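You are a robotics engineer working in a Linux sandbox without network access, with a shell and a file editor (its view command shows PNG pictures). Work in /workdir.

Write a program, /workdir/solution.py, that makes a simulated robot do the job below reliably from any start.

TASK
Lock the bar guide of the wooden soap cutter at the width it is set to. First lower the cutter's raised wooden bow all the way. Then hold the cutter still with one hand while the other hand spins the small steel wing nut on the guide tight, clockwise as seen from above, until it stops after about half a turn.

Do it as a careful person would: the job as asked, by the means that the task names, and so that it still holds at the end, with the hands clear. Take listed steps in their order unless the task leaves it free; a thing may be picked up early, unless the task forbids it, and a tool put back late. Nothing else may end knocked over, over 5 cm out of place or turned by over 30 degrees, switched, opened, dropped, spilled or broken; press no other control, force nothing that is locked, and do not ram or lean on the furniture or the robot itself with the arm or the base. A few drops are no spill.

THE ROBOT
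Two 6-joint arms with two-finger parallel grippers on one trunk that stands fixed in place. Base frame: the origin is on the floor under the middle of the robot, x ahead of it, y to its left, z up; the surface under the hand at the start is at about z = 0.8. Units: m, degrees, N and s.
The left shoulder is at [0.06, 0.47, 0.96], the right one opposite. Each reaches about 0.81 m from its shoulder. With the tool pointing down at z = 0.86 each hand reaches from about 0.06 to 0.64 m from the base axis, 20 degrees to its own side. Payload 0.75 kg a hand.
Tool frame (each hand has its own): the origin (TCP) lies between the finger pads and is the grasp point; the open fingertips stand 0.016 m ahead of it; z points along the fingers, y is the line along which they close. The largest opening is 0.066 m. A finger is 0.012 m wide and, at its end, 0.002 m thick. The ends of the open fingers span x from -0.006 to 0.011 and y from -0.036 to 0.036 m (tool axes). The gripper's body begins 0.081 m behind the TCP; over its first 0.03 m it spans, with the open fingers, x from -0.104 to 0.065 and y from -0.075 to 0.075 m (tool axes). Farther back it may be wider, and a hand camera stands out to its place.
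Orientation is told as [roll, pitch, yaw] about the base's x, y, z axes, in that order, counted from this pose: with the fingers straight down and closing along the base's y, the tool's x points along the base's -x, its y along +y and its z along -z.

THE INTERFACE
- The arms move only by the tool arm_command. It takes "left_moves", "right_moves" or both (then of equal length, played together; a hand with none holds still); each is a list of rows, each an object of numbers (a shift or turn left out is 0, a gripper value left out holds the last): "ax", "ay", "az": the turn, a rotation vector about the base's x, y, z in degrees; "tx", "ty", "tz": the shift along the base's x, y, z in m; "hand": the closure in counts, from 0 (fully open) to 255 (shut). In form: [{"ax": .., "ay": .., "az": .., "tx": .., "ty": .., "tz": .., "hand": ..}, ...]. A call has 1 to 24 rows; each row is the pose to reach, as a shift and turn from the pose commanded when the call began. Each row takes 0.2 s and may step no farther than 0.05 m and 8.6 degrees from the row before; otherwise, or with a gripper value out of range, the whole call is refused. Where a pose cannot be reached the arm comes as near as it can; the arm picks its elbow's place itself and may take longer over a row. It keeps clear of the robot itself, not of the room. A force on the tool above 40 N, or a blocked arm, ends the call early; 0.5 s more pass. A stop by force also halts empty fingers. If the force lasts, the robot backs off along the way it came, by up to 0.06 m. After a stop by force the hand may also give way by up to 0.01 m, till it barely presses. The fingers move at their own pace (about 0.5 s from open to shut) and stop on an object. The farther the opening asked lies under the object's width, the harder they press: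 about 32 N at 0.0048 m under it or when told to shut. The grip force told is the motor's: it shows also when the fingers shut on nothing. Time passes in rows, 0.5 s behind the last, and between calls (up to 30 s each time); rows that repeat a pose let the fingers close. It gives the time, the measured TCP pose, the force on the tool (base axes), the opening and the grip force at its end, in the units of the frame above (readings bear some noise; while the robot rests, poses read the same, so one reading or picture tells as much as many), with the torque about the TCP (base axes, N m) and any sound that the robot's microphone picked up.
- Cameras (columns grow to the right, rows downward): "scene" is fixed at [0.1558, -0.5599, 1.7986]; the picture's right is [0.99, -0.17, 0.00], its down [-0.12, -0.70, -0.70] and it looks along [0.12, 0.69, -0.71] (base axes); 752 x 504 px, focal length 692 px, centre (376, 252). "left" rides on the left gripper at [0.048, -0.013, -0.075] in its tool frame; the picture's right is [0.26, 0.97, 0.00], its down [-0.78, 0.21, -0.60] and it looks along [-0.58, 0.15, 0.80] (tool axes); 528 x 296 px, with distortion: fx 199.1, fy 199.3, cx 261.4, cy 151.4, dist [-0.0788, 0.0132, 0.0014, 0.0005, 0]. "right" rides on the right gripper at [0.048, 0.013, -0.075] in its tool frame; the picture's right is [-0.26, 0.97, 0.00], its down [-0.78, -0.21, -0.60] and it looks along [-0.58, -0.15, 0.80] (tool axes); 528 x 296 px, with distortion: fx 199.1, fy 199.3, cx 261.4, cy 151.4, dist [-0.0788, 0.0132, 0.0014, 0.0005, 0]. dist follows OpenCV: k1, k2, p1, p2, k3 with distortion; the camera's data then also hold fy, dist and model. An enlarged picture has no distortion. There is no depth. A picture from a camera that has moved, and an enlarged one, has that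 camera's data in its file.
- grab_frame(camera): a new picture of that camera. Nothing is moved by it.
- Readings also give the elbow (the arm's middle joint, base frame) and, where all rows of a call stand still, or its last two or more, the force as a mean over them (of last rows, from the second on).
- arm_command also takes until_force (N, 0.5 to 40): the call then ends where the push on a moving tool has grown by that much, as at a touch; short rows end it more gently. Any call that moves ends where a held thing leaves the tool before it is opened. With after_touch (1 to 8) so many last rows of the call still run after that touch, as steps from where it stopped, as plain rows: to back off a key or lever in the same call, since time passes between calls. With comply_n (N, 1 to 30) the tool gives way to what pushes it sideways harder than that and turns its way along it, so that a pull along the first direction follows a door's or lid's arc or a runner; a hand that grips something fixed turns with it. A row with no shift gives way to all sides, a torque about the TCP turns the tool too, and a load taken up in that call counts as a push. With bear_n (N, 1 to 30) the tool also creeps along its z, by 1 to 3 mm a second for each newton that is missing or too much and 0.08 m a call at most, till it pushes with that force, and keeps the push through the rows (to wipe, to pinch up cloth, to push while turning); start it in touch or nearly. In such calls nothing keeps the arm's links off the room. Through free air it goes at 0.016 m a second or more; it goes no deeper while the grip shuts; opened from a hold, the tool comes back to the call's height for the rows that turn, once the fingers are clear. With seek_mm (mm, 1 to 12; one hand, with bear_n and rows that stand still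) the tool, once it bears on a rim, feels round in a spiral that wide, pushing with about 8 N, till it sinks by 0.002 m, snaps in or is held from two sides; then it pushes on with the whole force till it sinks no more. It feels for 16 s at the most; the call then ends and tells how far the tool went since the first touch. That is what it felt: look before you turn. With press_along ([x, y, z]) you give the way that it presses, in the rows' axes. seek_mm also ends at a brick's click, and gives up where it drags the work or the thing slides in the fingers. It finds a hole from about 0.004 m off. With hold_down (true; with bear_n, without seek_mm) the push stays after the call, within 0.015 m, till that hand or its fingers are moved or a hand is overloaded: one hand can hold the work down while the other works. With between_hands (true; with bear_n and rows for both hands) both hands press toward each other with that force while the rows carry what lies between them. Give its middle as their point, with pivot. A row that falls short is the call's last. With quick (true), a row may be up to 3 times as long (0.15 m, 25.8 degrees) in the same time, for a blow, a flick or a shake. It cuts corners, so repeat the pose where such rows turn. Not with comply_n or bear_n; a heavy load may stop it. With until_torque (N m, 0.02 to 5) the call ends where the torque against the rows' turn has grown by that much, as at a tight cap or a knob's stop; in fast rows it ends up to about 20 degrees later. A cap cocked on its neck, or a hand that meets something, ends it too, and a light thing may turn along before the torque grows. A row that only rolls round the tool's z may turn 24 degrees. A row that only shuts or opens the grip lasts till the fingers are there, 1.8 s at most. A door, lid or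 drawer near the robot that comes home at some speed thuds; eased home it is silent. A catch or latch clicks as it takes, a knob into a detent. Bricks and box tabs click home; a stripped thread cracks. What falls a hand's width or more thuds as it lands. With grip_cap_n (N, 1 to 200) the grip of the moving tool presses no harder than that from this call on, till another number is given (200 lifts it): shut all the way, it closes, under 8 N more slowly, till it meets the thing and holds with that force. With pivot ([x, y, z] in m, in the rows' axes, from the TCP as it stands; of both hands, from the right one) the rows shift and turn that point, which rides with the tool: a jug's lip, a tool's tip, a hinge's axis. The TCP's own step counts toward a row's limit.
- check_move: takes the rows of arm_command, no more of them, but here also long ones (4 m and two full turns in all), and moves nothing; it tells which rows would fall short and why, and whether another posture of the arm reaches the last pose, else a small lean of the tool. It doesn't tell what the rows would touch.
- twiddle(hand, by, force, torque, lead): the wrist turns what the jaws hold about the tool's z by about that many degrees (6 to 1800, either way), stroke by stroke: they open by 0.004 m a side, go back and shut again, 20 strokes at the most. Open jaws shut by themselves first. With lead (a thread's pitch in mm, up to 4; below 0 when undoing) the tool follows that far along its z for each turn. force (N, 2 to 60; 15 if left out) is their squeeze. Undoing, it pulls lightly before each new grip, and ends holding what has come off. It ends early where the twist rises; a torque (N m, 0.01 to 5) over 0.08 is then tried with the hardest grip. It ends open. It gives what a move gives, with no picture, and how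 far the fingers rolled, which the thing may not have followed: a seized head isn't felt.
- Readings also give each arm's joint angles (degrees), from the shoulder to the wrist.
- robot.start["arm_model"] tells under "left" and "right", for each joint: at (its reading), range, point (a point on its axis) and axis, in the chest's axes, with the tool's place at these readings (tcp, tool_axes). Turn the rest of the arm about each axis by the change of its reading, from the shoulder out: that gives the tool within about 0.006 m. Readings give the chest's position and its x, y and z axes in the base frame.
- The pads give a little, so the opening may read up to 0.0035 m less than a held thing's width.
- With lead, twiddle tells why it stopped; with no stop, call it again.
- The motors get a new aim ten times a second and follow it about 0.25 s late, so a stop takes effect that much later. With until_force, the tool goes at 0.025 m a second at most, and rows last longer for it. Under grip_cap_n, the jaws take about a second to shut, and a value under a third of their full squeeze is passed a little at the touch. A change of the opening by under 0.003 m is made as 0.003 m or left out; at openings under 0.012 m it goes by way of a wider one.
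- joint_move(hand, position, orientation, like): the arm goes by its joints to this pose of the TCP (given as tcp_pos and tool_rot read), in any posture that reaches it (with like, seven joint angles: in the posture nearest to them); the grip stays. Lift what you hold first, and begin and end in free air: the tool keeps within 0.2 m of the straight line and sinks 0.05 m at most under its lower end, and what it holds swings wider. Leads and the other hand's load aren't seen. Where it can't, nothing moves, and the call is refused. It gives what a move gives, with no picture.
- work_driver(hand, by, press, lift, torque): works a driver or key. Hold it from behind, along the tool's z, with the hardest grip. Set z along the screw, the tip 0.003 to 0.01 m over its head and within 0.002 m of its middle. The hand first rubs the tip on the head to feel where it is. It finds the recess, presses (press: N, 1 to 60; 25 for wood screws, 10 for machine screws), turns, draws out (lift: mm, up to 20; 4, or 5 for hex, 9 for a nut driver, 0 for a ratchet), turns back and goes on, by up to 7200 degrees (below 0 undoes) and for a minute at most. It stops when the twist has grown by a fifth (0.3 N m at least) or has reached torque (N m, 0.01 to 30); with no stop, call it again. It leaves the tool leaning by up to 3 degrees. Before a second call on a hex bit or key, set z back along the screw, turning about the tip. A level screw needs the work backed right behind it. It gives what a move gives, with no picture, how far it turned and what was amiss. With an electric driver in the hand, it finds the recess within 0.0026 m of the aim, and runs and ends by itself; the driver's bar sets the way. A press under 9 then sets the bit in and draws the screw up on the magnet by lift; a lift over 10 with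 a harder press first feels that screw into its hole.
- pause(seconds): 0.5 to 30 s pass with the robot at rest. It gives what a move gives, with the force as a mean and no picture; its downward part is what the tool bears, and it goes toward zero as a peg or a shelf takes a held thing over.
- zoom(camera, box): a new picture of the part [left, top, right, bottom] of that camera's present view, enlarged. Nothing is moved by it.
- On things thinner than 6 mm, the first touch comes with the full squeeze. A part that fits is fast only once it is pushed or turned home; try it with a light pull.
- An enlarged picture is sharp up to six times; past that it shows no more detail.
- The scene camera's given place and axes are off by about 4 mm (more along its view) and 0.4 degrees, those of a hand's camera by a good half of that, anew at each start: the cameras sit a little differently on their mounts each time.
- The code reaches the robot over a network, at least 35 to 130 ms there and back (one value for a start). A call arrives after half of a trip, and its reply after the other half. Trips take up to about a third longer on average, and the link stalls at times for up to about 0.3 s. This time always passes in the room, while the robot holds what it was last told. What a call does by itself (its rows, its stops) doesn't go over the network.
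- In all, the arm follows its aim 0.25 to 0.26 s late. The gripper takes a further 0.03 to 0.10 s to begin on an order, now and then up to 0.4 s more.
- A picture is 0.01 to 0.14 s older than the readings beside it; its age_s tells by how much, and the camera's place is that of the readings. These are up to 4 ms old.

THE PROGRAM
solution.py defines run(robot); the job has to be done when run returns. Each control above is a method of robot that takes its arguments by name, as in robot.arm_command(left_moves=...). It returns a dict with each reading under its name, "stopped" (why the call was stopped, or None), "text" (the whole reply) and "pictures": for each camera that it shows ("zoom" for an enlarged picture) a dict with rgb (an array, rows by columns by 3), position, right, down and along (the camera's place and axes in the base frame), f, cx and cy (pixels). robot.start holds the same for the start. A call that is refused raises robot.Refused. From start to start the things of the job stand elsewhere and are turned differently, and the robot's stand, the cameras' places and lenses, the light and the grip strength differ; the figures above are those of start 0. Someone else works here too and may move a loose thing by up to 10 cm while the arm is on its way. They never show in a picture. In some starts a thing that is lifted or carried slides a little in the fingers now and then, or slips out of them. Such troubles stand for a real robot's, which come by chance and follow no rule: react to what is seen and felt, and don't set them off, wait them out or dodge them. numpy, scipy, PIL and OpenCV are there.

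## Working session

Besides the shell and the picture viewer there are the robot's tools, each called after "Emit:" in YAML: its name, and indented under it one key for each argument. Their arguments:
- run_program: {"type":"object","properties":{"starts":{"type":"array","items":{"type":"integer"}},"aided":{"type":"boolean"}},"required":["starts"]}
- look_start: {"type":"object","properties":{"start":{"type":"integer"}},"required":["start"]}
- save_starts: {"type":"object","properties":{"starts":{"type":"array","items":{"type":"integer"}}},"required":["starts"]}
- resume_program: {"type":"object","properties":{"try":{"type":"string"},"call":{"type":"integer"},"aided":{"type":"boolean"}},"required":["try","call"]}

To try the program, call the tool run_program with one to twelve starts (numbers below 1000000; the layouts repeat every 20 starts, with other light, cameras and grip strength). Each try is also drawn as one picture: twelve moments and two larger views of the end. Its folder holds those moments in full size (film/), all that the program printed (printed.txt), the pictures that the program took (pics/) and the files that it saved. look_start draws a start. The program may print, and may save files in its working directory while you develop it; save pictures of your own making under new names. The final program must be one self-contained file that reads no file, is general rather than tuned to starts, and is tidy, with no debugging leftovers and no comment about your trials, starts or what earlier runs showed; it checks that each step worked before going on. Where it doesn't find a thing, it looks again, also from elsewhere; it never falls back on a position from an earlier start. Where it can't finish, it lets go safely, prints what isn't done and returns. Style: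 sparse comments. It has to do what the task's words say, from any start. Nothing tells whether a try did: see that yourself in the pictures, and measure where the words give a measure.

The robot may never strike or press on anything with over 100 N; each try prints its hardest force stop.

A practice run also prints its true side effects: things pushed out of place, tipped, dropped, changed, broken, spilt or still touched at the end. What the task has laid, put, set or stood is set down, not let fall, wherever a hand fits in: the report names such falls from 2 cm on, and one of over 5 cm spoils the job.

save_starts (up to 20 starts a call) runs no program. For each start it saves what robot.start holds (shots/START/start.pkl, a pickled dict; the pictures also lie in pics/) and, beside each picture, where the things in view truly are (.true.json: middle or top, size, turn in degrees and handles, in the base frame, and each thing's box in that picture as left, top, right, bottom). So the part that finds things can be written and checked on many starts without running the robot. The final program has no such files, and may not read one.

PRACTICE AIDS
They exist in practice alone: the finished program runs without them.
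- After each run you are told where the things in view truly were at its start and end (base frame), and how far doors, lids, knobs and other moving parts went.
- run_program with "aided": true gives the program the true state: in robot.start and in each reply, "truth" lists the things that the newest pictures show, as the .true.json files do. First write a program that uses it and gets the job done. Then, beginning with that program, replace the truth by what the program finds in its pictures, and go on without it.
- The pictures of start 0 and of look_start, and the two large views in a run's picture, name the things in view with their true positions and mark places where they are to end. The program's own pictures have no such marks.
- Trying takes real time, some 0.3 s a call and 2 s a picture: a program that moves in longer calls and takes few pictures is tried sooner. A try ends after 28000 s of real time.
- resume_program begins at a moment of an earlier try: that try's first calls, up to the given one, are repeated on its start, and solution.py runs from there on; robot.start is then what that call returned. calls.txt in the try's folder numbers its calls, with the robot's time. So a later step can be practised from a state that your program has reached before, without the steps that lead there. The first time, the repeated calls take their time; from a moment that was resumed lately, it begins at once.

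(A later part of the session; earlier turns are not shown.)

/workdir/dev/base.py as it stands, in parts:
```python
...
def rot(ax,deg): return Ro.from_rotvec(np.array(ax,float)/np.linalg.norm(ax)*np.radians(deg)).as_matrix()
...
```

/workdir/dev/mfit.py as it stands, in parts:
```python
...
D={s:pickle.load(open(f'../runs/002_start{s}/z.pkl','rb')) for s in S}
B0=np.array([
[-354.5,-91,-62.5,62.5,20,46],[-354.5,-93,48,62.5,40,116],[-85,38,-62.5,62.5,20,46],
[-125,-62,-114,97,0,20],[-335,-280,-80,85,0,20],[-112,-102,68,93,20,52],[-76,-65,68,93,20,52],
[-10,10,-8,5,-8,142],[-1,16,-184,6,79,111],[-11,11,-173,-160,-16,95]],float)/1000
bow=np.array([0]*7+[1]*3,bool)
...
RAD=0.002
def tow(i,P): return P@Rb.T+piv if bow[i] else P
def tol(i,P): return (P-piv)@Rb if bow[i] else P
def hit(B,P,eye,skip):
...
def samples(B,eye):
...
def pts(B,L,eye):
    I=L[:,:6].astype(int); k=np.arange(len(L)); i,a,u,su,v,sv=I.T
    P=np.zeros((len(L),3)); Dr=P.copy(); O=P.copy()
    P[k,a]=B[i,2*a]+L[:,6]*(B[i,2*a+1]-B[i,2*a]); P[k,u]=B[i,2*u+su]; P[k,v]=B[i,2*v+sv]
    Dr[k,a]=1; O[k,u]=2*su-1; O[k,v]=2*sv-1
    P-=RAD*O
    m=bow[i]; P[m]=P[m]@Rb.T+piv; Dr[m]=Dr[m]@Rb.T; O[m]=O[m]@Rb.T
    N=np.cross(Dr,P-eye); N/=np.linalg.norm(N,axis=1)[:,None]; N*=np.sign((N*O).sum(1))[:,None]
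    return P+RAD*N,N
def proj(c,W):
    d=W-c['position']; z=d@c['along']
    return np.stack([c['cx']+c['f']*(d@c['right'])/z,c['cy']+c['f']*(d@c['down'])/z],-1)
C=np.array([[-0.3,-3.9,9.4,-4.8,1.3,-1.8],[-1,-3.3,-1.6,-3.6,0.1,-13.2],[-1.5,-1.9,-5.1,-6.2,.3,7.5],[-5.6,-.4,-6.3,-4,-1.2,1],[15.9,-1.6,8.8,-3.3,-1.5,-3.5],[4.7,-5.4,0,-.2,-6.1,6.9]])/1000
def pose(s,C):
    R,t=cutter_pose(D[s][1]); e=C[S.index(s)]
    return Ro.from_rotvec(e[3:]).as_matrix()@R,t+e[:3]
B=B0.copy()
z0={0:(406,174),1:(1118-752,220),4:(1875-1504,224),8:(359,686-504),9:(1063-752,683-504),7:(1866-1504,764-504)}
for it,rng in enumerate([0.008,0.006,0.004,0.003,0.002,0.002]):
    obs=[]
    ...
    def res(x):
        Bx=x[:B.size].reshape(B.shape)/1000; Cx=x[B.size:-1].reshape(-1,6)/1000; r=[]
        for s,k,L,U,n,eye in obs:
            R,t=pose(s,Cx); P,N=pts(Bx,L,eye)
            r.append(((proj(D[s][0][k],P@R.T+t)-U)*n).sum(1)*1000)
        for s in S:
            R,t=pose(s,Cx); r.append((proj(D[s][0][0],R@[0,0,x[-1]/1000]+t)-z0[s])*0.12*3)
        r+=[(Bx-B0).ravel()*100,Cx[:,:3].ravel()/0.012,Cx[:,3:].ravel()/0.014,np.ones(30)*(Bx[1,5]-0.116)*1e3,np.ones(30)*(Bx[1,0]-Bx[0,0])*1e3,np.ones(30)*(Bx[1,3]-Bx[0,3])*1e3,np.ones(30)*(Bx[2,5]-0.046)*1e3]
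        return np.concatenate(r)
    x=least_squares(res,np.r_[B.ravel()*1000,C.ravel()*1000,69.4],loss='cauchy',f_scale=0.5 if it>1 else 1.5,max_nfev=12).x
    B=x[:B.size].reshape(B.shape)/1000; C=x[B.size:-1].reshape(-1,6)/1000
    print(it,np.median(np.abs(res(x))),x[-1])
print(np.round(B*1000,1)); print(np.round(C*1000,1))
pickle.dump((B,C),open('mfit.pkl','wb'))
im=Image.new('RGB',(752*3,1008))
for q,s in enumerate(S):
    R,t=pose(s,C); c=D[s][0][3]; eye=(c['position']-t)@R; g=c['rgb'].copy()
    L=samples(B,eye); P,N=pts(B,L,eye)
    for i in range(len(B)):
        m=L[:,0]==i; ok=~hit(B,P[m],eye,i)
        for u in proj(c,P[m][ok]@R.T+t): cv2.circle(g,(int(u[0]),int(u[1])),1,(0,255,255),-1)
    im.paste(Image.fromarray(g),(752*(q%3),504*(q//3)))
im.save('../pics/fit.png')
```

View /workdir/pics/fit.png

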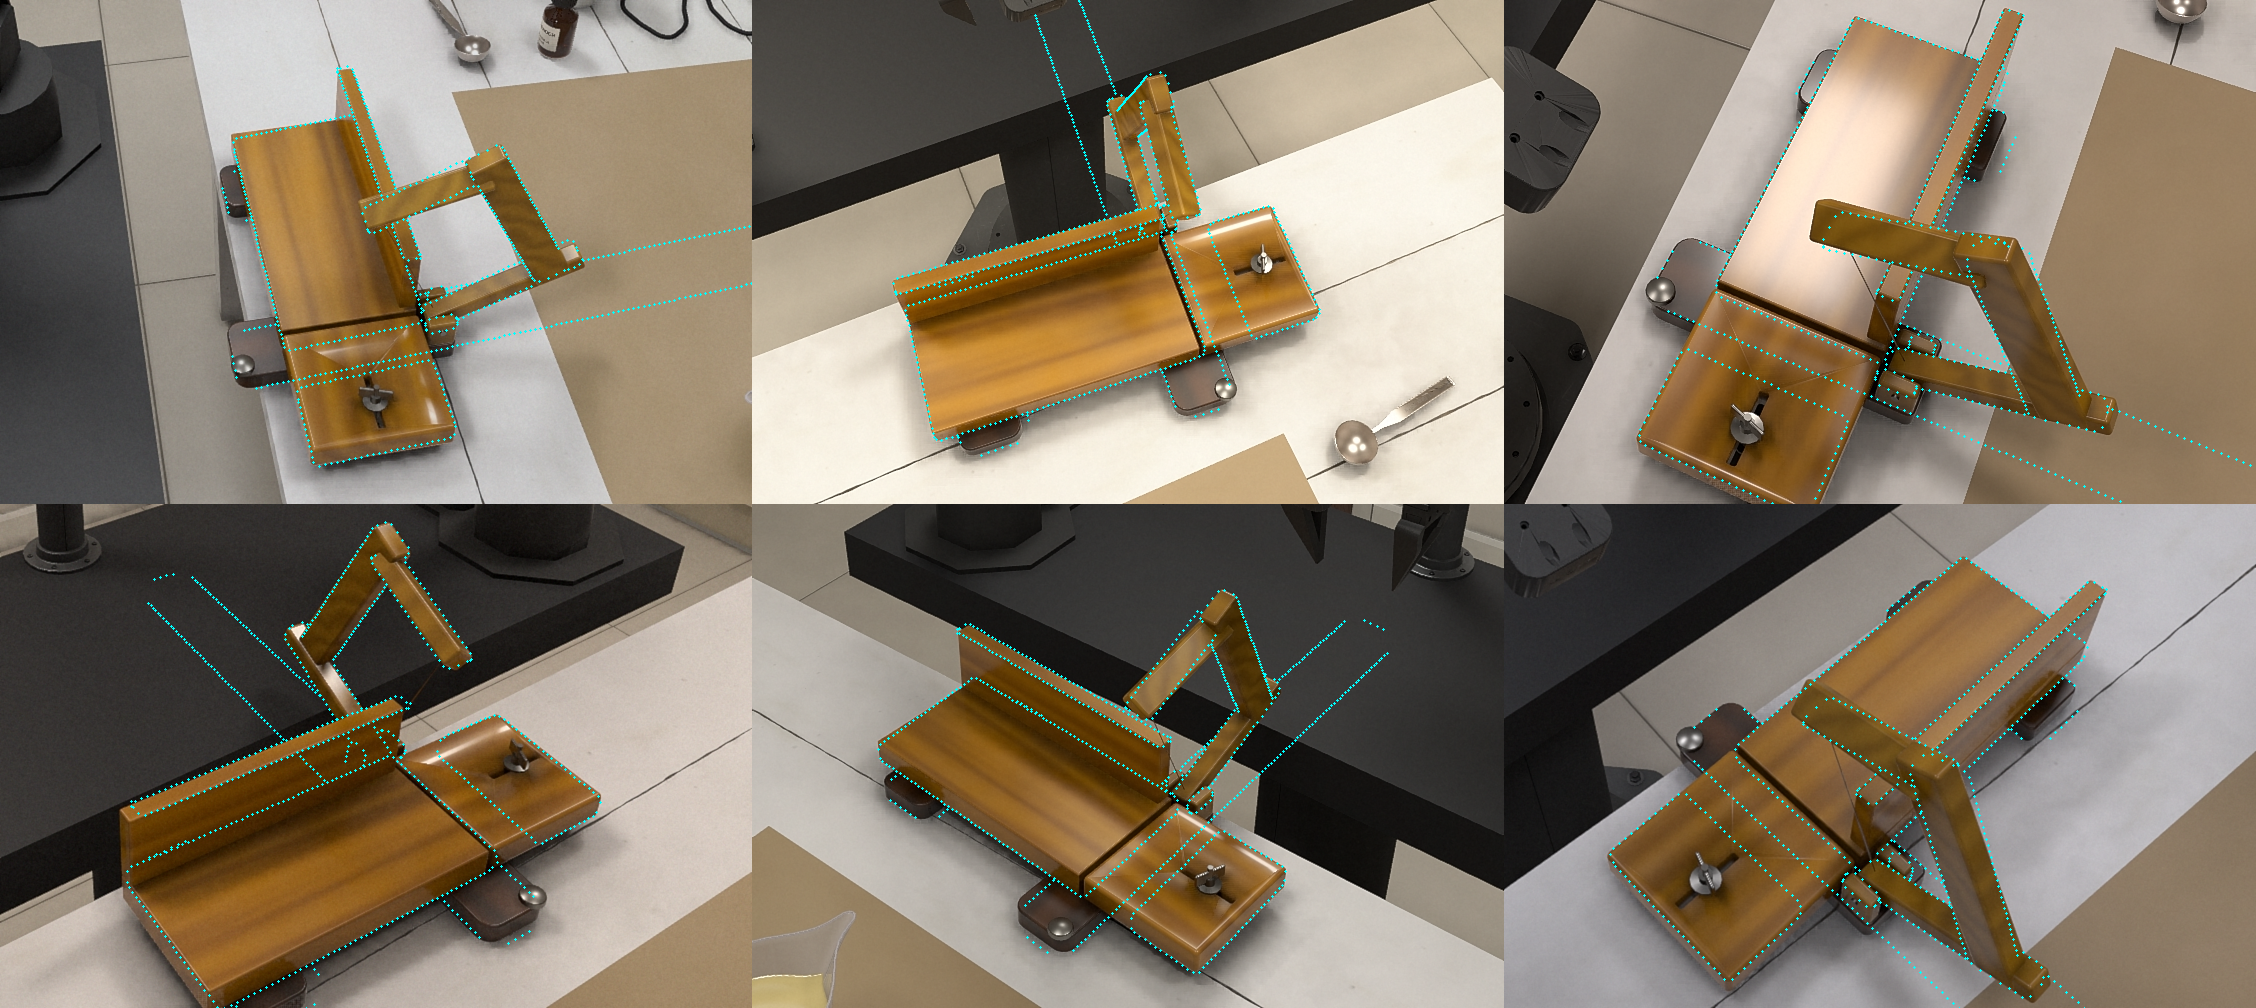

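```bash
cd /workdir/dev; python3 - <<'EOF'
s=open('mfit.py').read()
a=s.index("    x=least_squares"); b=s.index("    B=x[:B.size]")
s=s[:a]+'''    x=np.r_[B.ravel()*1000,C.ravel()*1000,69.4]; nd=sum(len(o[2]) for o in obs)
    for _ in range(4):
        r=res(x); J=np.stack([(res(x+0.01*e)-r)/0.01 for e in np.eye(len(x))],1)
        w=np.ones(len(r)); w[:nd]=0.3/(1+(r[:nd]/(0.6 if it>1 else 2))**2)
        x=x-np.linalg.solve(J.T@(w[:,None]*J),J.T@(w*r))
'''+s[b:]
s=s.replace("(Bx-B0).ravel()*100,Cx[:,:3].ravel()/0.012,Cx[:,3:].ravel()/0.014","(Bx-B0).ravel()*300,Cx[:,:3].ravel()/0.006,Cx[:,3:].ravel()/0.006").replace("[0.008,0.006,0.004,0.003,0.002,0.002]","[0.005,0.004,0.003,0.003,0.002,0.002,0.002]")
open('mfit.py','w').write(s)
EOF
time python3 mfit.py
```

```text
0 0.6480443550562905 67.37620037433548
1 0.684166872164197 67.30281443061884
2 0.4397284622695794 68.28718931231894
3 0.38556065072212065 68.29007402846982
4 0.3345073185261728 68.50479187938188
5 0.3321767364788286 68.57835383550527
6 0.31197532903126124 68.6261129986622
[[-353.2  -90.3  -64.2   62.8   17.8   46.1]
 [-353.2  -95.3   47.    62.8   38.5  116.1]
 [ -86.2   37.1  -63.9   61.8   19.6   45.9]
 [-127.7  -64.7 -110.4   94.     0.8   20.8]
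 [-333.3 -275.8  -81.7   84.9   -1.2   20.1]
 [-111.2 -100.9   63.3   93.9   20.    50.1]
 [ -77.5  -66.4   66.6   94.4   17.5   49.7]
 [  -9.2    9.9   -8.9    7.9  -10.3  141.2]
 [  -1.6   15.9 -182.9   -0.7   85.6  114.9]
 [  -9.1   14.4 -169.7 -159.9  -16.9   94.5]]
[[  2.3   1.1   2.8   1.3  -6.2  -0.1]
 [ -0.2  -4.2   0.9  -6.3   2.7 -11.8]
 [ -1.6  -0.8  -6.8  -4.1  -2.1   3.8]
 [ -5.2  -1.6  -4.9  -8.7   0.2   2.8]
 [  8.5  -7.    1.8  -6.    0.8   1.5]
 [  4.1  -5.6  -0.4  -2.   -3.4   4. ]]
real	0m11.962s
user	0m14.830s
sys	0m0.120s
```

View /workdir/pics/fit.png

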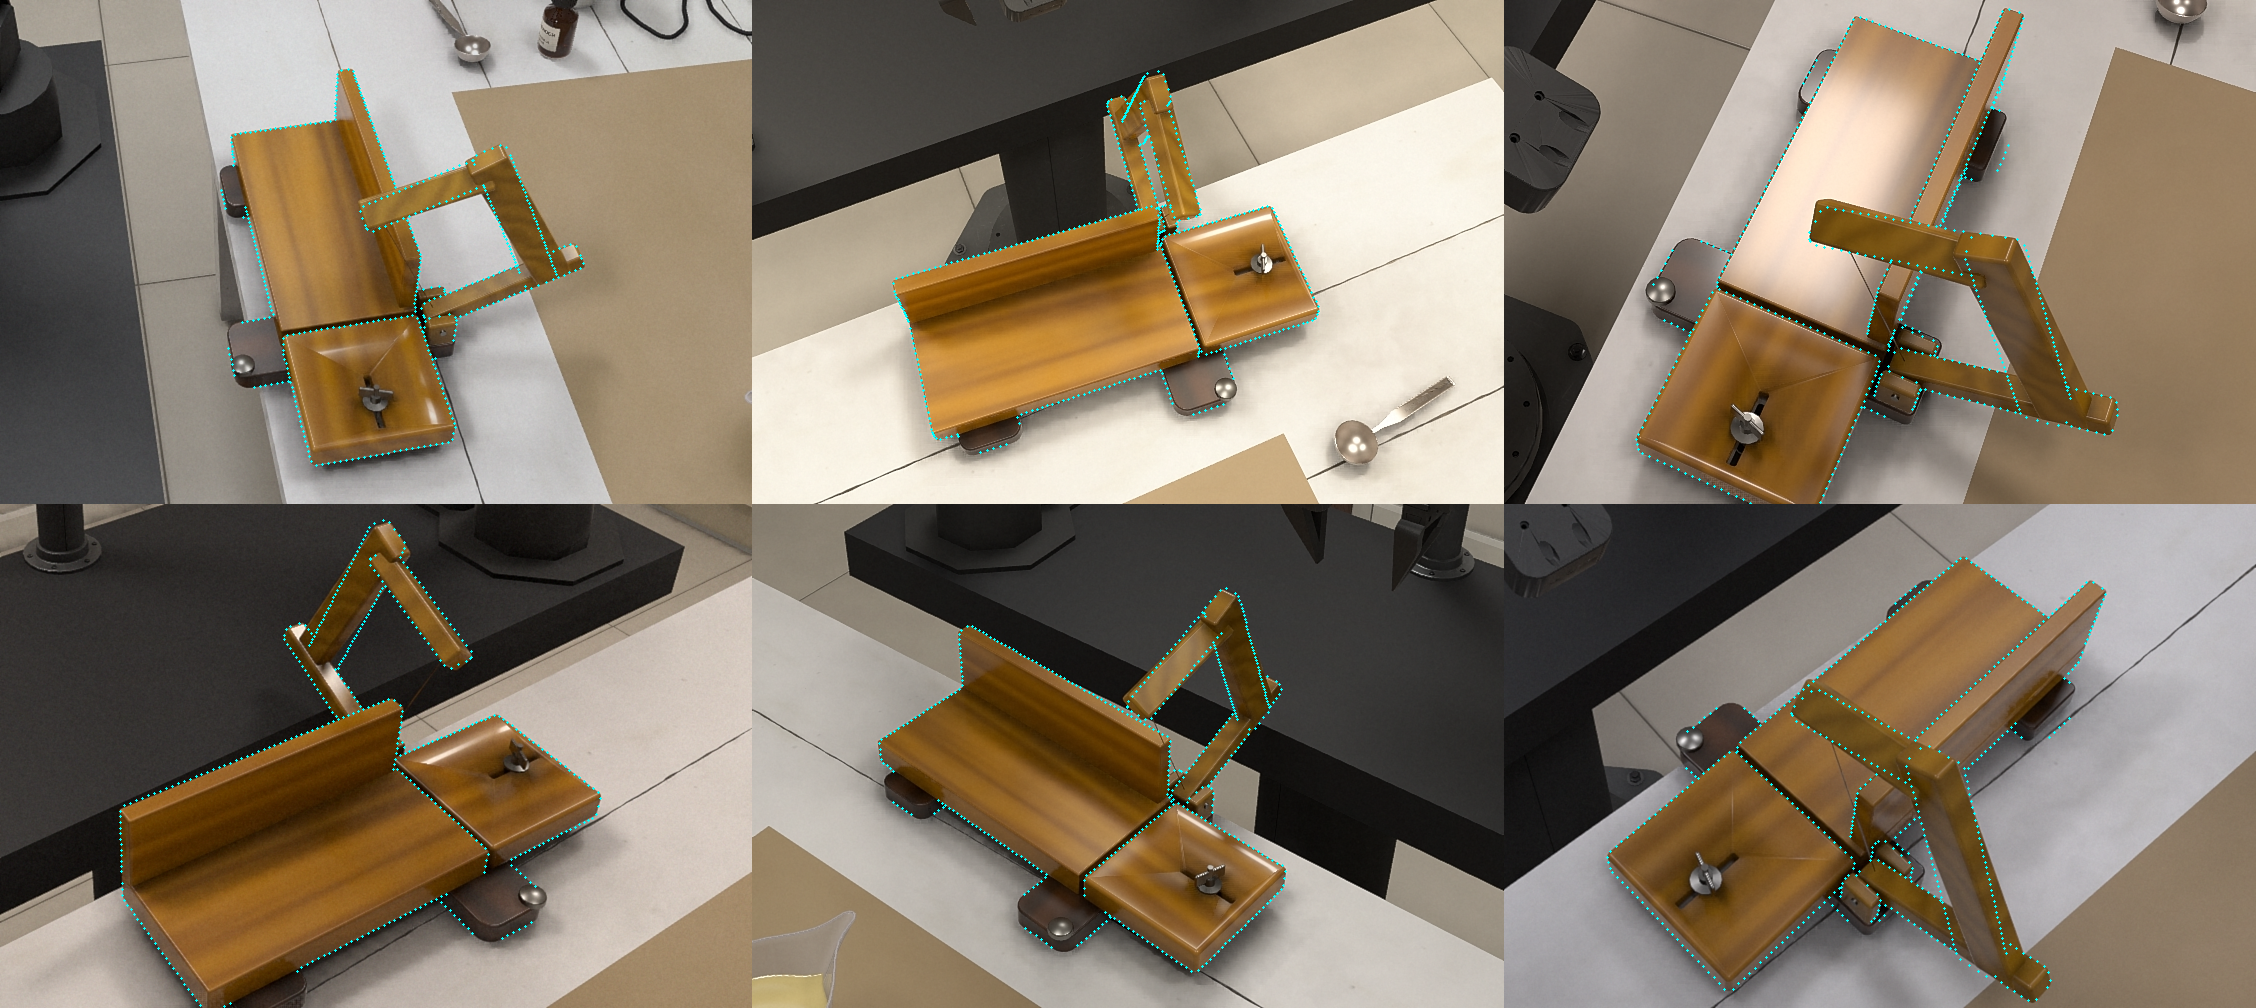

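```bash
cd /workdir/dev; python3 - <<'EOF'
s=open('mfit.py').read()
s=s.replace("def tow(i,P): return P@Rb.T+piv if bow[i] else P\ndef tol(i,P): return (P-piv)@Rb if bow[i] else P",
"""A=np.array([0,4.,0]); 
def RB(i): return rot([1,0,0],-68+A[i-7])
def tol(i,P): return (P-piv)@RB(i) if bow[i] else P""")
s=s.replace("[-1,16,-184,6,79,111]","[-1,16,-176,14,92,123]")
s=s.replace("    m=bow[i]; P[m]=P[m]@Rb.T+piv; Dr[m]=Dr[m]@Rb.T; O[m]=O[m]@Rb.T","""    for j in (7,8,9):
        m=i==j; Rb=RB(j); P[m]=P[m]@Rb.T+piv; Dr[m]=Dr[m]@Rb.T; O[m]=O[m]@Rb.T""")
s=s.replace("Cx=x[B.size:-1].reshape(-1,6)/1000; r=[]","Cx=x[B.size:-4].reshape(-1,6)/1000; r=[]; A[:]=x[-4:-1]")
s=s.replace("C.ravel()*1000,69.4]","C.ravel()*1000,A,69.4]").replace("C=x[B.size:-1].reshape(-1,6)/1000","C=x[B.size:-4].reshape(-1,6)/1000; A[:]=x[-4:-1]")
s=s.replace("(Bx-B0).ravel()*300","(Bx-B0).ravel()*150").replace("print(it,","print(A,it,").replace("[0.005,0.004,0.003,0.003,0.002,0.002,0.002]","[0.005,0.005,0.005,0.004,0.003,0.003,0.002,0.002,0.002]").replace("it>1","it>2")
s+='''
im=Image.new('RGB',(752*3,1008))
for q,s in enumerate(S):
    R,t=pose(s,C); c=D[s][0][2]; eye=(c['position']-t)@R; g=c['rgb'].copy()
    L=samples(B,eye); P,N=pts(B,L,eye)
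    for i in range(len(B)):
        m=L[:,0]==i; ok=~hit(B,P[m],eye,i)
        for u in proj(c,P[m][ok]@R.T+t): cv2.circle(g,(int(u[0]),int(u[1])),1,(0,255,255),-1)
    im.paste(Image.fromarray(g),(752*(q%3),504*(q//3)))
im.save('../pics/fit.png')
'''
open('mfit.py','w').write(s)
EOF
time python3 mfit.py
```

```text
[-0.6053  5.6152 -2.204 ] 0 0.5449903234990134 67.43414833393791
[-0.6678  5.5774 -4.788 ] 1 0.5476116585573155 66.96149132578651
[-0.4004  5.5601 -5.2277] 2 0.5419953381012985 66.92505679323071
[-0.117   5.5897 -5.3458] 3 0.3931307280994439 67.76450902825324
[-0.0484  5.5922 -5.6713] 4 0.3387128073067607 68.16973664618436
[-0.0689  5.5916 -5.8622] 5 0.3653627442606894 68.22242647207108
[-0.0801  5.5986 -5.7344] 6 0.30757584289254464 68.38723922262874
[-0.0801  5.6085 -5.8117] 7 0.3043016769096334 68.43584283360696
[-0.0963  5.6014 -5.9631] 8 0.30399181255224994 68.4680901117505
[[-353.4  -89.5  -64.7   62.5   17.5   44. ]
 [-353.4  -95.    47.4   62.5   45.4  116.1]
 [ -91.1   37.1  -63.8   61.7   19.2   45.9]
 [-127.   -64.9 -110.1   92.9   -0.2   21. ]
 [-332.4 -274.8  -82.    84.5   -1.7   19.3]
 [-110.7  -97.4   68.6   93.9   20.1   49.9]
 [ -77.4  -66.4   66.5   94.4   18.1   49.4]
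 [  -9.3    9.8   -8.1    8.6  -10.6  140.8]
 [  -3.8   13.7 -170.2   11.8   94.9  127.2]
 [ -10.3   14.6 -173.1 -159.7  -34.4   90.3]]
[[  2.    0.4   4.3   4.   -5.7  -0.1]
 [ -0.1  -4.2   1.3  -4.7   0.5 -14.6]
 [ -1.4  -1.1  -5.2  -1.8  -4.4   4. ]
 [ -5.9  -0.7  -5.8  -9.6   2.    1.2]
 [  8.3  -7.5   1.5 -10.9  -3.8   3.5]
 [  4.3  -5.3  -0.    3.1  -5.4   2.9]]
real	0m21.055s
user	0m24.733s
sys	0m0.136s
```

View /workdir/pics/fit.png

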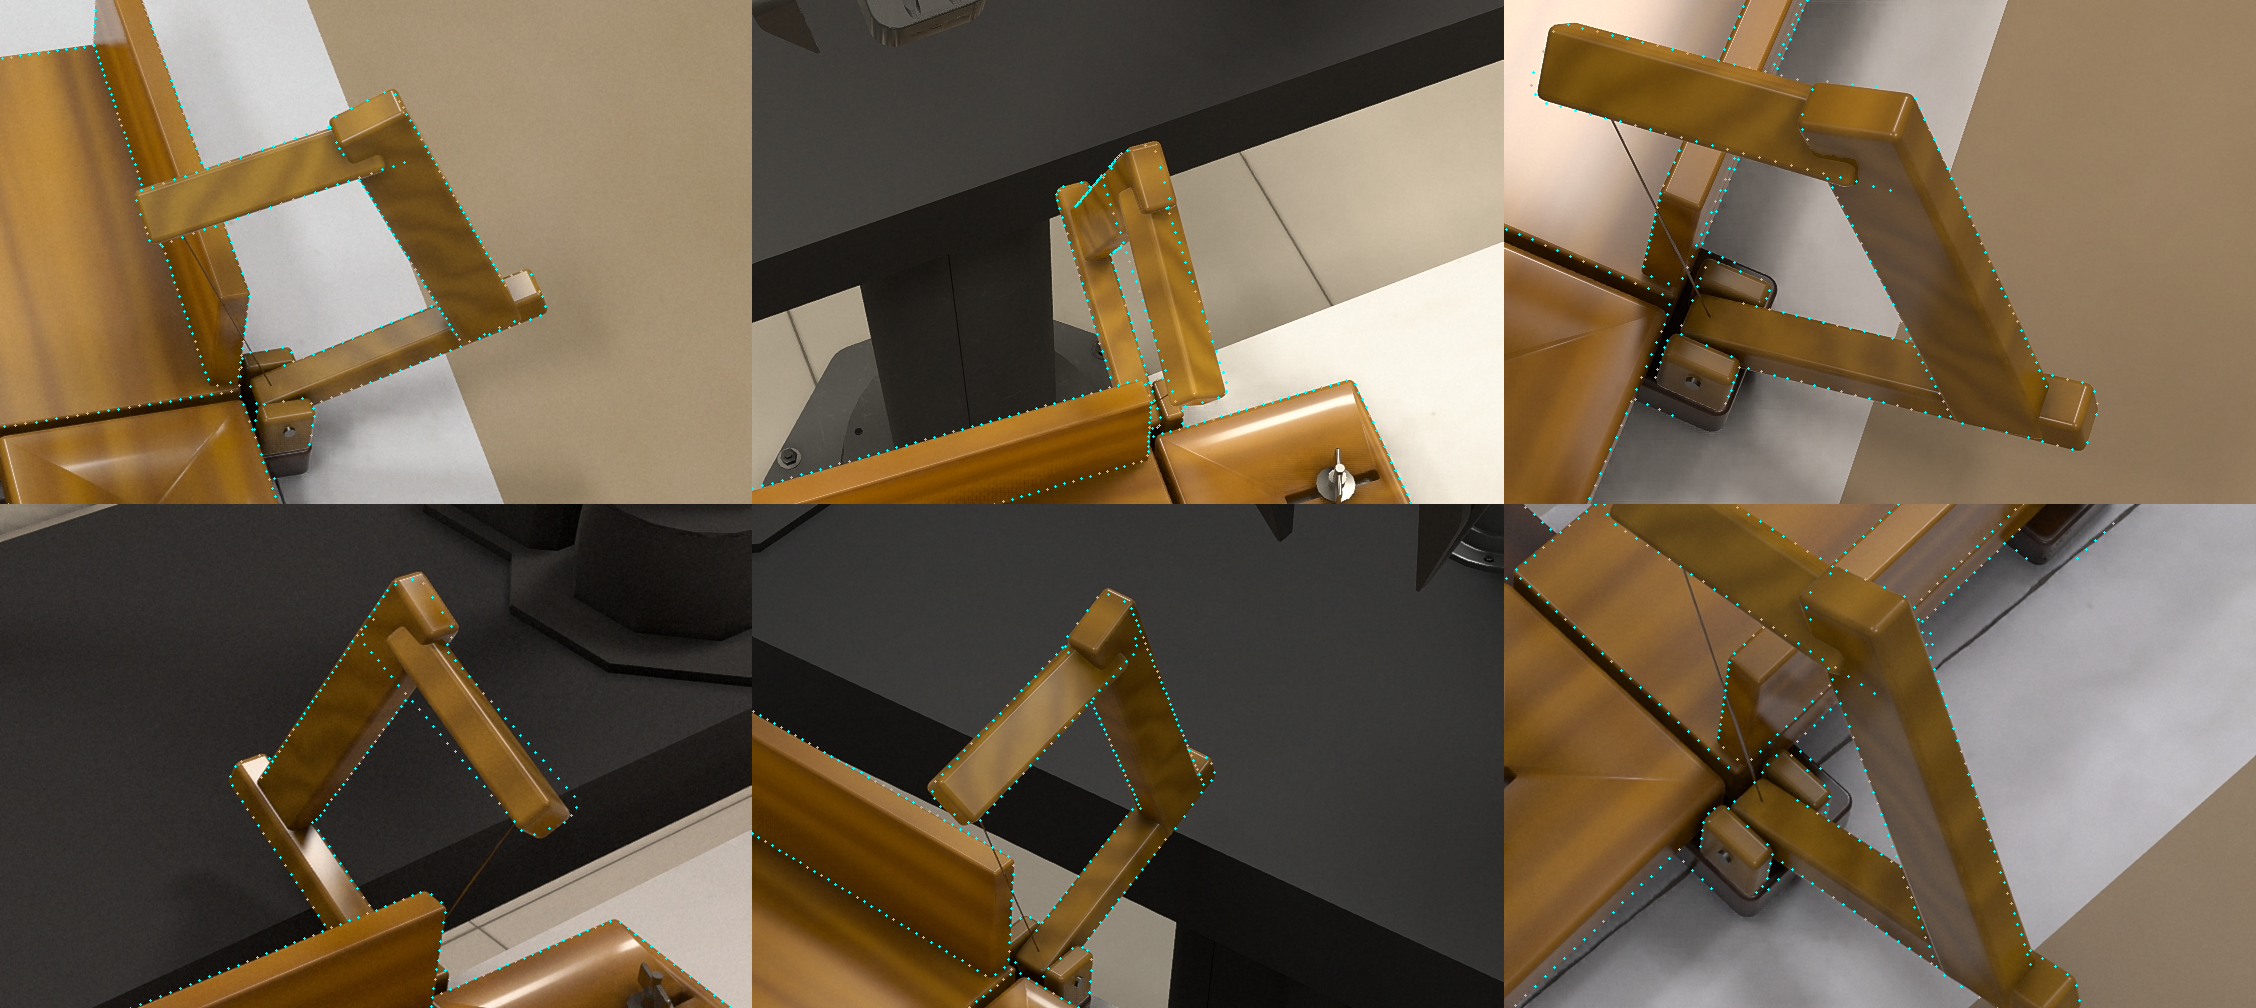

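```bash
cd /workdir/dev; python3 - <<'EOF'
s=open('mfit.py').read()
s=s.replace("A=np.array([0,4.,0]); ","A=np.array([0,0,0,5.6,0,3,-5,4,0.])")
s=s.replace("def RB(i): return rot([1,0,0],-68+A[i-7])","def RB(i): return rot([1,0,0],-68)@Ro.from_rotvec(A[3*(i-7):3*(i-7)+3],degrees=True).as_matrix()")
s=s.replace("[-1,16,-176,14,92,123]","[-9,9,-170,12,95,127]").replace("[-11,11,-173,-160,-16,95]","[-10,12,-173,-160,-32,80]").replace("[-10,10,-8,5,-8,142]","[-9,9,-8,8,-8,141]")
s=s.replace("x[B.size:-4]","x[B.size:-10]").replace("x[-4:-1]","x[-10:-1]")
s=s.replace("r+=[(Bx-B0)","r+=[A*0.1,np.ones(30)*(Bx[0,5]-0.046)*1e3,(Bx[0,2:]-Bx[2,2:])*3e3,(Bx[2,0]+0.086,),(Bx-B0)").replace("(Bx[2,0]+0.086,)","((Bx[2,0]+0.086)*3e3,)")
s=s.replace("pickle.dump((B,C)","""
for i in (7,8,9):
    b=B[i]; ax=np.argmax(b[1::2]-b[0::2]); c=(b[1::2]+b[0::2])/2; R=rot([1,0,0],68)@RB(i)
    e=[c.copy(),c.copy()]; e[0][ax]=b[2*ax]; e[1][ax]=b[2*ax+1]
    print(np.round(R@e[0]*1000,1),np.round(R@e[1]*1000,1),np.round((b[1::2]-b[0::2])*1000,1))
pickle.dump((B,C)""")
open('mfit.py','w').write(s)
EOF
time python3 mfit.py
```

```text
[-0.4313 -0.0935 -3.615   4.9813 -0.2828  2.0412 -2.6745  3.8066  6.209 ] 0 0.4265457084344435 66.95455287307071
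[-0.7475 -0.2133 -3.7972  5.0904 -0.6412  2.149  -2.5651  3.7978  6.7624] 1 0.47392257177779523 65.96744012409872
[-0.8508 -0.3246 -2.5131  5.1565 -1.0727  1.9566 -2.6222  3.7789  6.396 ] 2 0.4099861118553543 66.23047389370494
[-0.5405 -0.3148 -1.6636  5.0584  0.0229  1.8167 -2.7744  3.7044  4.8971] 3 0.3347628869845094 67.56808047225829
[-0.4731 -0.2602 -1.6844  5.0742  0.1418  1.8093 -2.834   3.6864  4.4993] 4 0.274565451986717 67.9292883914271
[-0.4335 -0.2539 -1.4633  5.0771  0.2808  1.792  -2.8486  3.6678  3.7667] 5 0.23704320925977218 68.00821033958344
[-0.4212 -0.2354 -1.118   5.0732  0.2877  1.7953 -2.8879  3.6196  2.2432] 6 0.2641377566319121 68.15316795071412
[-0.4372 -0.2437 -1.0993  5.0651  0.3189  1.7884 -2.8809  3.5889  1.487 ] 7 0.275653700265922 68.17768324991954
[-0.419  -0.2374 -1.087   5.0663  0.2828  1.7754 -2.8317  3.5915  1.428 ] 8 0.2907467721920548 68.1835514969231
[[-353.1  -90.3  -64.2   62.3   18.1   46. ]
 [-353.1  -95.1   46.9   62.5   39.4  116.1]
 [ -86.    36.7  -63.7   61.8   18.4   45.9]
 [-127.3  -65.2 -110.    92.9   -0.2   21.2]
 [-332.9 -275.1  -82.    84.4   -0.6   20.4]
 [-111.1  -98.4   68.3   93.9   20.1   49.8]
 [ -77.6  -66.6   66.5   94.5   18.1   49.5]
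 [  -8.8   10.2   -9.3    7.6  -10.1  140.7]
 [  -6.5   11.1 -174.1   14.6   94.2  126.3]
 [ -15.1   10.8 -172.9 -161.4  -25.7   86.6]]
[[  1.9  -0.1   4.8  -1.1  -4.6  -0.7]
 [  0.6  -4.1   2.5   0.3  -4.  -14.3]
 [ -1.4  -1.7  -4.4  -7.   -0.9   4. ]
 [ -4.9  -1.4  -4.6  -7.4  -2.2   1.1]
 [  8.8  -6.8   2.5  -4.7  -2.    2.2]
 [  4.4  -5.8   0.7  -3.1  -4.    2.9]]
[  0.7  -0.9 -10.1] [  0.1   0.2 140.7] [ 18.9  16.9 150.8]
[   8.4 -183.    94.4] [  2.6   4.8 111.1] [ 17.7 188.7  32. ]
[   0.7 -168.2  -17.4] [   7.7 -162.6   94.5] [ 25.8  11.5 112.3]
real	0m23.608s
user	0m27.285s
sys	0m0.124s
```

View /workdir/pics/fit.png

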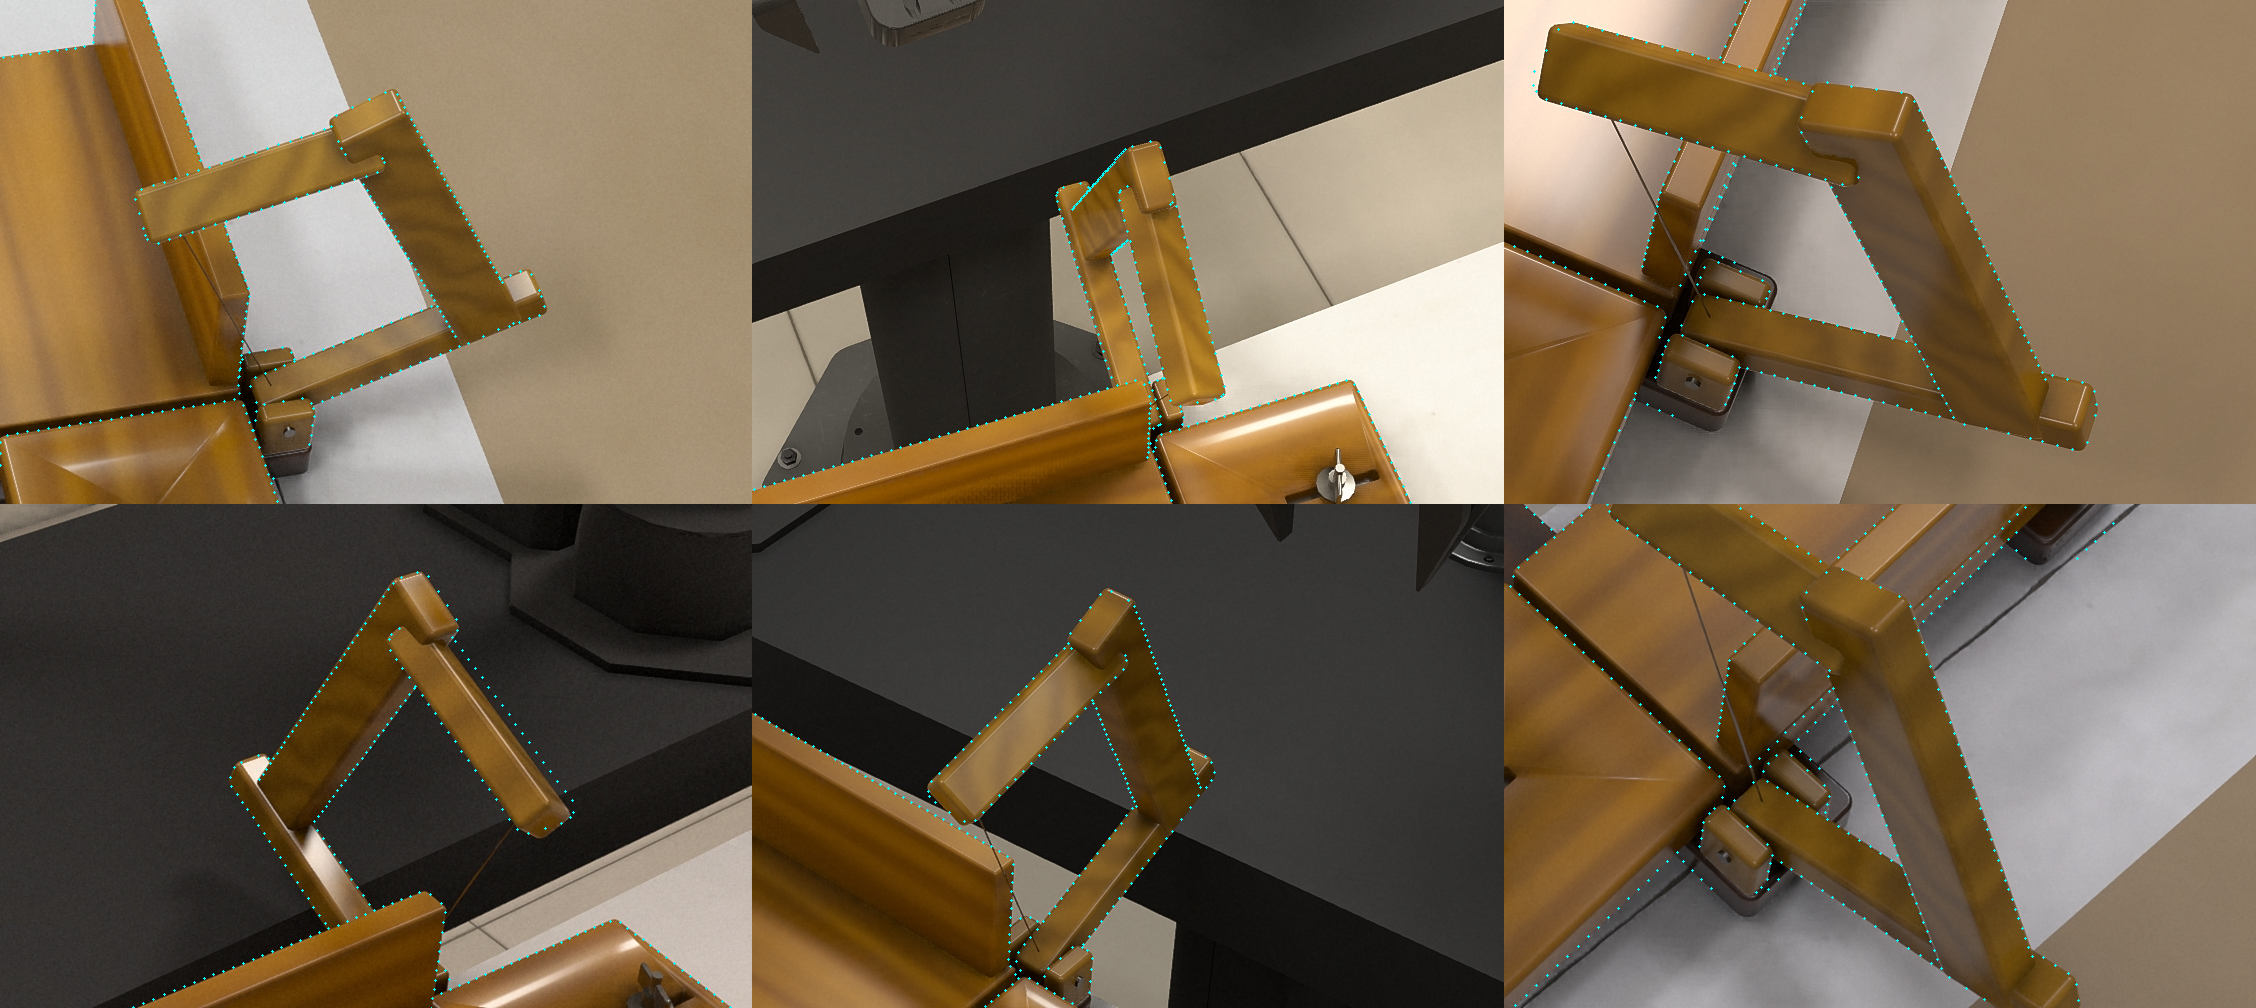

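Emit:
save_starts:
  starts: [20,21,22,23,24,25,26,27,28,29,30,31,32,33,34,35,36,37,38,39]

```text
shots/20: start.pkl, pics/000_scene.true.json, pics/000_right.true.json, pics/000_left.true.json
shots/21: start.pkl, pics/000_scene.true.json, pics/000_right.true.json, pics/000_left.true.json
shots/22: start.pkl, pics/000_scene.true.json, pics/000_right.true.json, pics/000_left.true.json
shots/23: start.pkl, pics/000_scene.true.json, pics/000_right.true.json, pics/000_left.true.json
shots/24: start.pkl, pics/000_scene.true.json, pics/000_right.true.json, pics/000_left.true.json
shots/25: start.pkl, pics/000_scene.true.json, pics/000_right.true.json, pics/000_left.true.json
shots/26: start.pkl, pics/000_scene.true.json, pics/000_right.true.json, pics/000_left.true.json
shots/27: start.pkl, pics/000_scene.true.json, pics/000_right.true.json, pics/000_left.true.json
shots/28: start.pkl, pics/000_scene.true.json, pics/000_right.true.json, pics/000_left.true.json
shots/29: start.pkl, pics/000_scene.true.json, pics/000_right.true.json, pics/000_left.true.json
shots/30: start.pkl, pics/000_scene.true.json, pics/000_right.true.json, pics/000_left.true.json
shots/31: start.pkl, pics/000_scene.true.json, pics/000_right.true.json, pics/000_left.true.json
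shots/32: start.pkl, pics/000_scene.true.json, pics/000_right.true.json, pics/000_left.true.json
shots/33: start.pkl, pics/000_scene.true.json, pics/000_right.true.json, pics/000_left.true.json
shots/34: start.pkl, pics/000_scene.true.json, pics/000_right.true.json, pics/000_left.true.json
shots/35: start.pkl, pics/000_scene.true.json, pics/000_right.true.json, pics/000_left.true.json
shots/36: start.pkl, pics/000_scene.true.json, pics/000_right.true.json, pics/000_left.true.json
shots/37: start.pkl, pics/000_scene.true.json, pics/000_right.true.json, pics/000_left.true.json
shots/38: start.pkl, pics/000_scene.true.json, pics/000_right.true.json, pics/000_left.true.json
shots/39: start.pkl, pics/000_scene.true.json, pics/000_right.true.json, pics/000_left.true.json
```

Emit:
save_starts:
  starts: [40,41,42,43,44,45,46,47,48,49,50,51,52,53,54,55,56,57,58,59]

```text
shots/40: start.pkl, pics/000_scene.true.json, pics/000_right.true.json, pics/000_left.true.json
shots/41: start.pkl, pics/000_scene.true.json, pics/000_right.true.json, pics/000_left.true.json
shots/42: start.pkl, pics/000_scene.true.json, pics/000_right.true.json, pics/000_left.true.json
shots/43: start.pkl, pics/000_scene.true.json, pics/000_right.true.json, pics/000_left.true.json
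shots/44: start.pkl, pics/000_scene.true.json, pics/000_right.true.json, pics/000_left.true.json
shots/45: start.pkl, pics/000_scene.true.json, pics/000_right.true.json, pics/000_left.true.json
shots/46: start.pkl, pics/000_scene.true.json, pics/000_right.true.json, pics/000_left.true.json
shots/47: start.pkl, pics/000_scene.true.json, pics/000_right.true.json, pics/000_left.true.json
shots/48: start.pkl, pics/000_scene.true.json, pics/000_right.true.json, pics/000_left.true.json
shots/49: start.pkl, pics/000_scene.true.json, pics/000_right.true.json, pics/000_left.true.json
shots/50: start.pkl, pics/000_scene.true.json, pics/000_right.true.json, pics/000_left.true.json
shots/51: start.pkl, pics/000_scene.true.json, pics/000_right.true.json, pics/000_left.true.json
shots/52: start.pkl, pics/000_scene.true.json, pics/000_right.true.json, pics/000_left.true.json
shots/53: start.pkl, pics/000_scene.true.json, pics/000_right.true.json, pics/000_left.true.json
shots/54: start.pkl, pics/000_scene.true.json, pics/000_right.true.json, pics/000_left.true.json
shots/55: start.pkl, pics/000_scene.true.json, pics/000_right.true.json, pics/000_left.true.json
shots/56: start.pkl, pics/000_scene.true.json, pics/000_right.true.json, pics/000_left.true.json
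shots/57: start.pkl, pics/000_scene.true.json, pics/000_right.true.json, pics/000_left.true.json
shots/58: start.pkl, pics/000_scene.true.json, pics/000_right.true.json, pics/000_left.true.json
shots/59: start.pkl, pics/000_scene.true.json, pics/000_right.true.json, pics/000_left.true.json
```

```bash
cd /workdir; python3 -c "
import pickle,numpy as np,cv2,json
from PIL import Image
im=Image.new('RGB',(376*6,252*4))
for i,s in enumerate([4,16,12,10,24,36,32,30,44,56,52,27]):
    d=pickle.load(open(f'shots/{s}/start.pkl','rb')); rgb=d['pictures']['scene']['rgb']
    f=cv2.GaussianBlur(rgb.astype(np.float32),(0,0),0.8)+8
    c=np.log((f[...,0]+f[...,1])/2/f[...,2])
    m=cv2.applyColorMap(np.clip(c/1.4*255,0,255).astype(np.uint8),cv2.COLORMAP_JET)[...,::-1]
    im.paste(Image.fromarray(rgb).resize((376,252)),(752*(i%3),252*(i//3)))
    im.paste(Image.fromarray(m).resize((376,252)),(752*(i%3)+376,252*(i//3)))
im.save('pics/w.png')
for s in (0,20,40,6,26,46):
    d=pickle.load(open(f'shots/{s}/start.pkl','rb')); print(s,d['pictures']['scene']['position'],d['left_tcp_pos'],json.load(open(f'shots/{s}/pics/000_scene.true.json'))['things'][1],d['pictures']['left']['f'],d['pictures']['left']['rgb'].shape)
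"
```

```text
0 [ 0.1558 -0.5599  1.7986] [0.3468, 0.3648, 1.1275] {'name': 'wooden soap cutter', 'centre': [0.357, 0.218, 0.858], 'size': [0.393, 0.211, 0.116], 'yaw': -89.0, 'tilt': 0, 'foot_top_z': [0.8, 0.916], 'box': [359, 199, 485, 411]} 199.1 (296, 528, 3)
20 [0.6678 0.6212 1.5774] [0.3255, 0.2636, 1.1275] {'name': 'wooden soap cutter', 'centre': [0.357, 0.218, 0.858], 'size': [0.393, 0.211, 0.116], 'yaw': -89.0, 'tilt': 0, 'foot_top_z': [0.8, 0.916], 'box': [275, 331, 510, 504]} 199.1 (296, 528, 3)
40 [ 0.5816 -0.4889  1.7916] [0.2829, 0.2137, 1.1269] {'name': 'wooden soap cutter', 'centre': [0.357, 0.218, 0.858], 'size': [0.393, 0.211, 0.116], 'yaw': -89.0, 'tilt': 0, 'foot_top_z': [0.8, 0.916], 'box': [358, 193, 517, 398]} 199.1 (296, 528, 3)
6 [-3.0000e-04 -7.0580e-01  1.6187e+00] [0.2939, 0.3789, 1.1279] {'name': 'wooden soap cutter', 'centre': [0.371, 0.268, 0.858], 'size': [0.393, 0.211, 0.116], 'yaw': -92.0, 'tilt': 0, 'foot_top_z': [0.8, 0.916], 'box': [274, 176, 407, 336]} 199.1 (296, 528, 3)
26 [ 0.7213 -0.5811  1.6664] [0.2982, 0.2934, 1.1278] {'name': 'wooden soap cutter', 'centre': [0.371, 0.268, 0.858], 'size': [0.393, 0.211, 0.116], 'yaw': -92.0, 'tilt': 0, 'foot_top_z': [0.8, 0.916], 'box': [449, 215, 644, 381]} 199.1 (296, 528, 3)
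46 [ 0.8386 -0.2089  1.7985] [0.3379, 0.3641, 1.1588] {'name': 'wooden soap cutter', 'centre': [0.371, 0.268, 0.858], 'size': [0.393, 0.211, 0.116], 'yaw': -92.0, 'tilt': 0, 'foot_top_z': [0.8, 0.916], 'box': [457, 290, 709, 408]} 199.1 (296, 528, 3)
```

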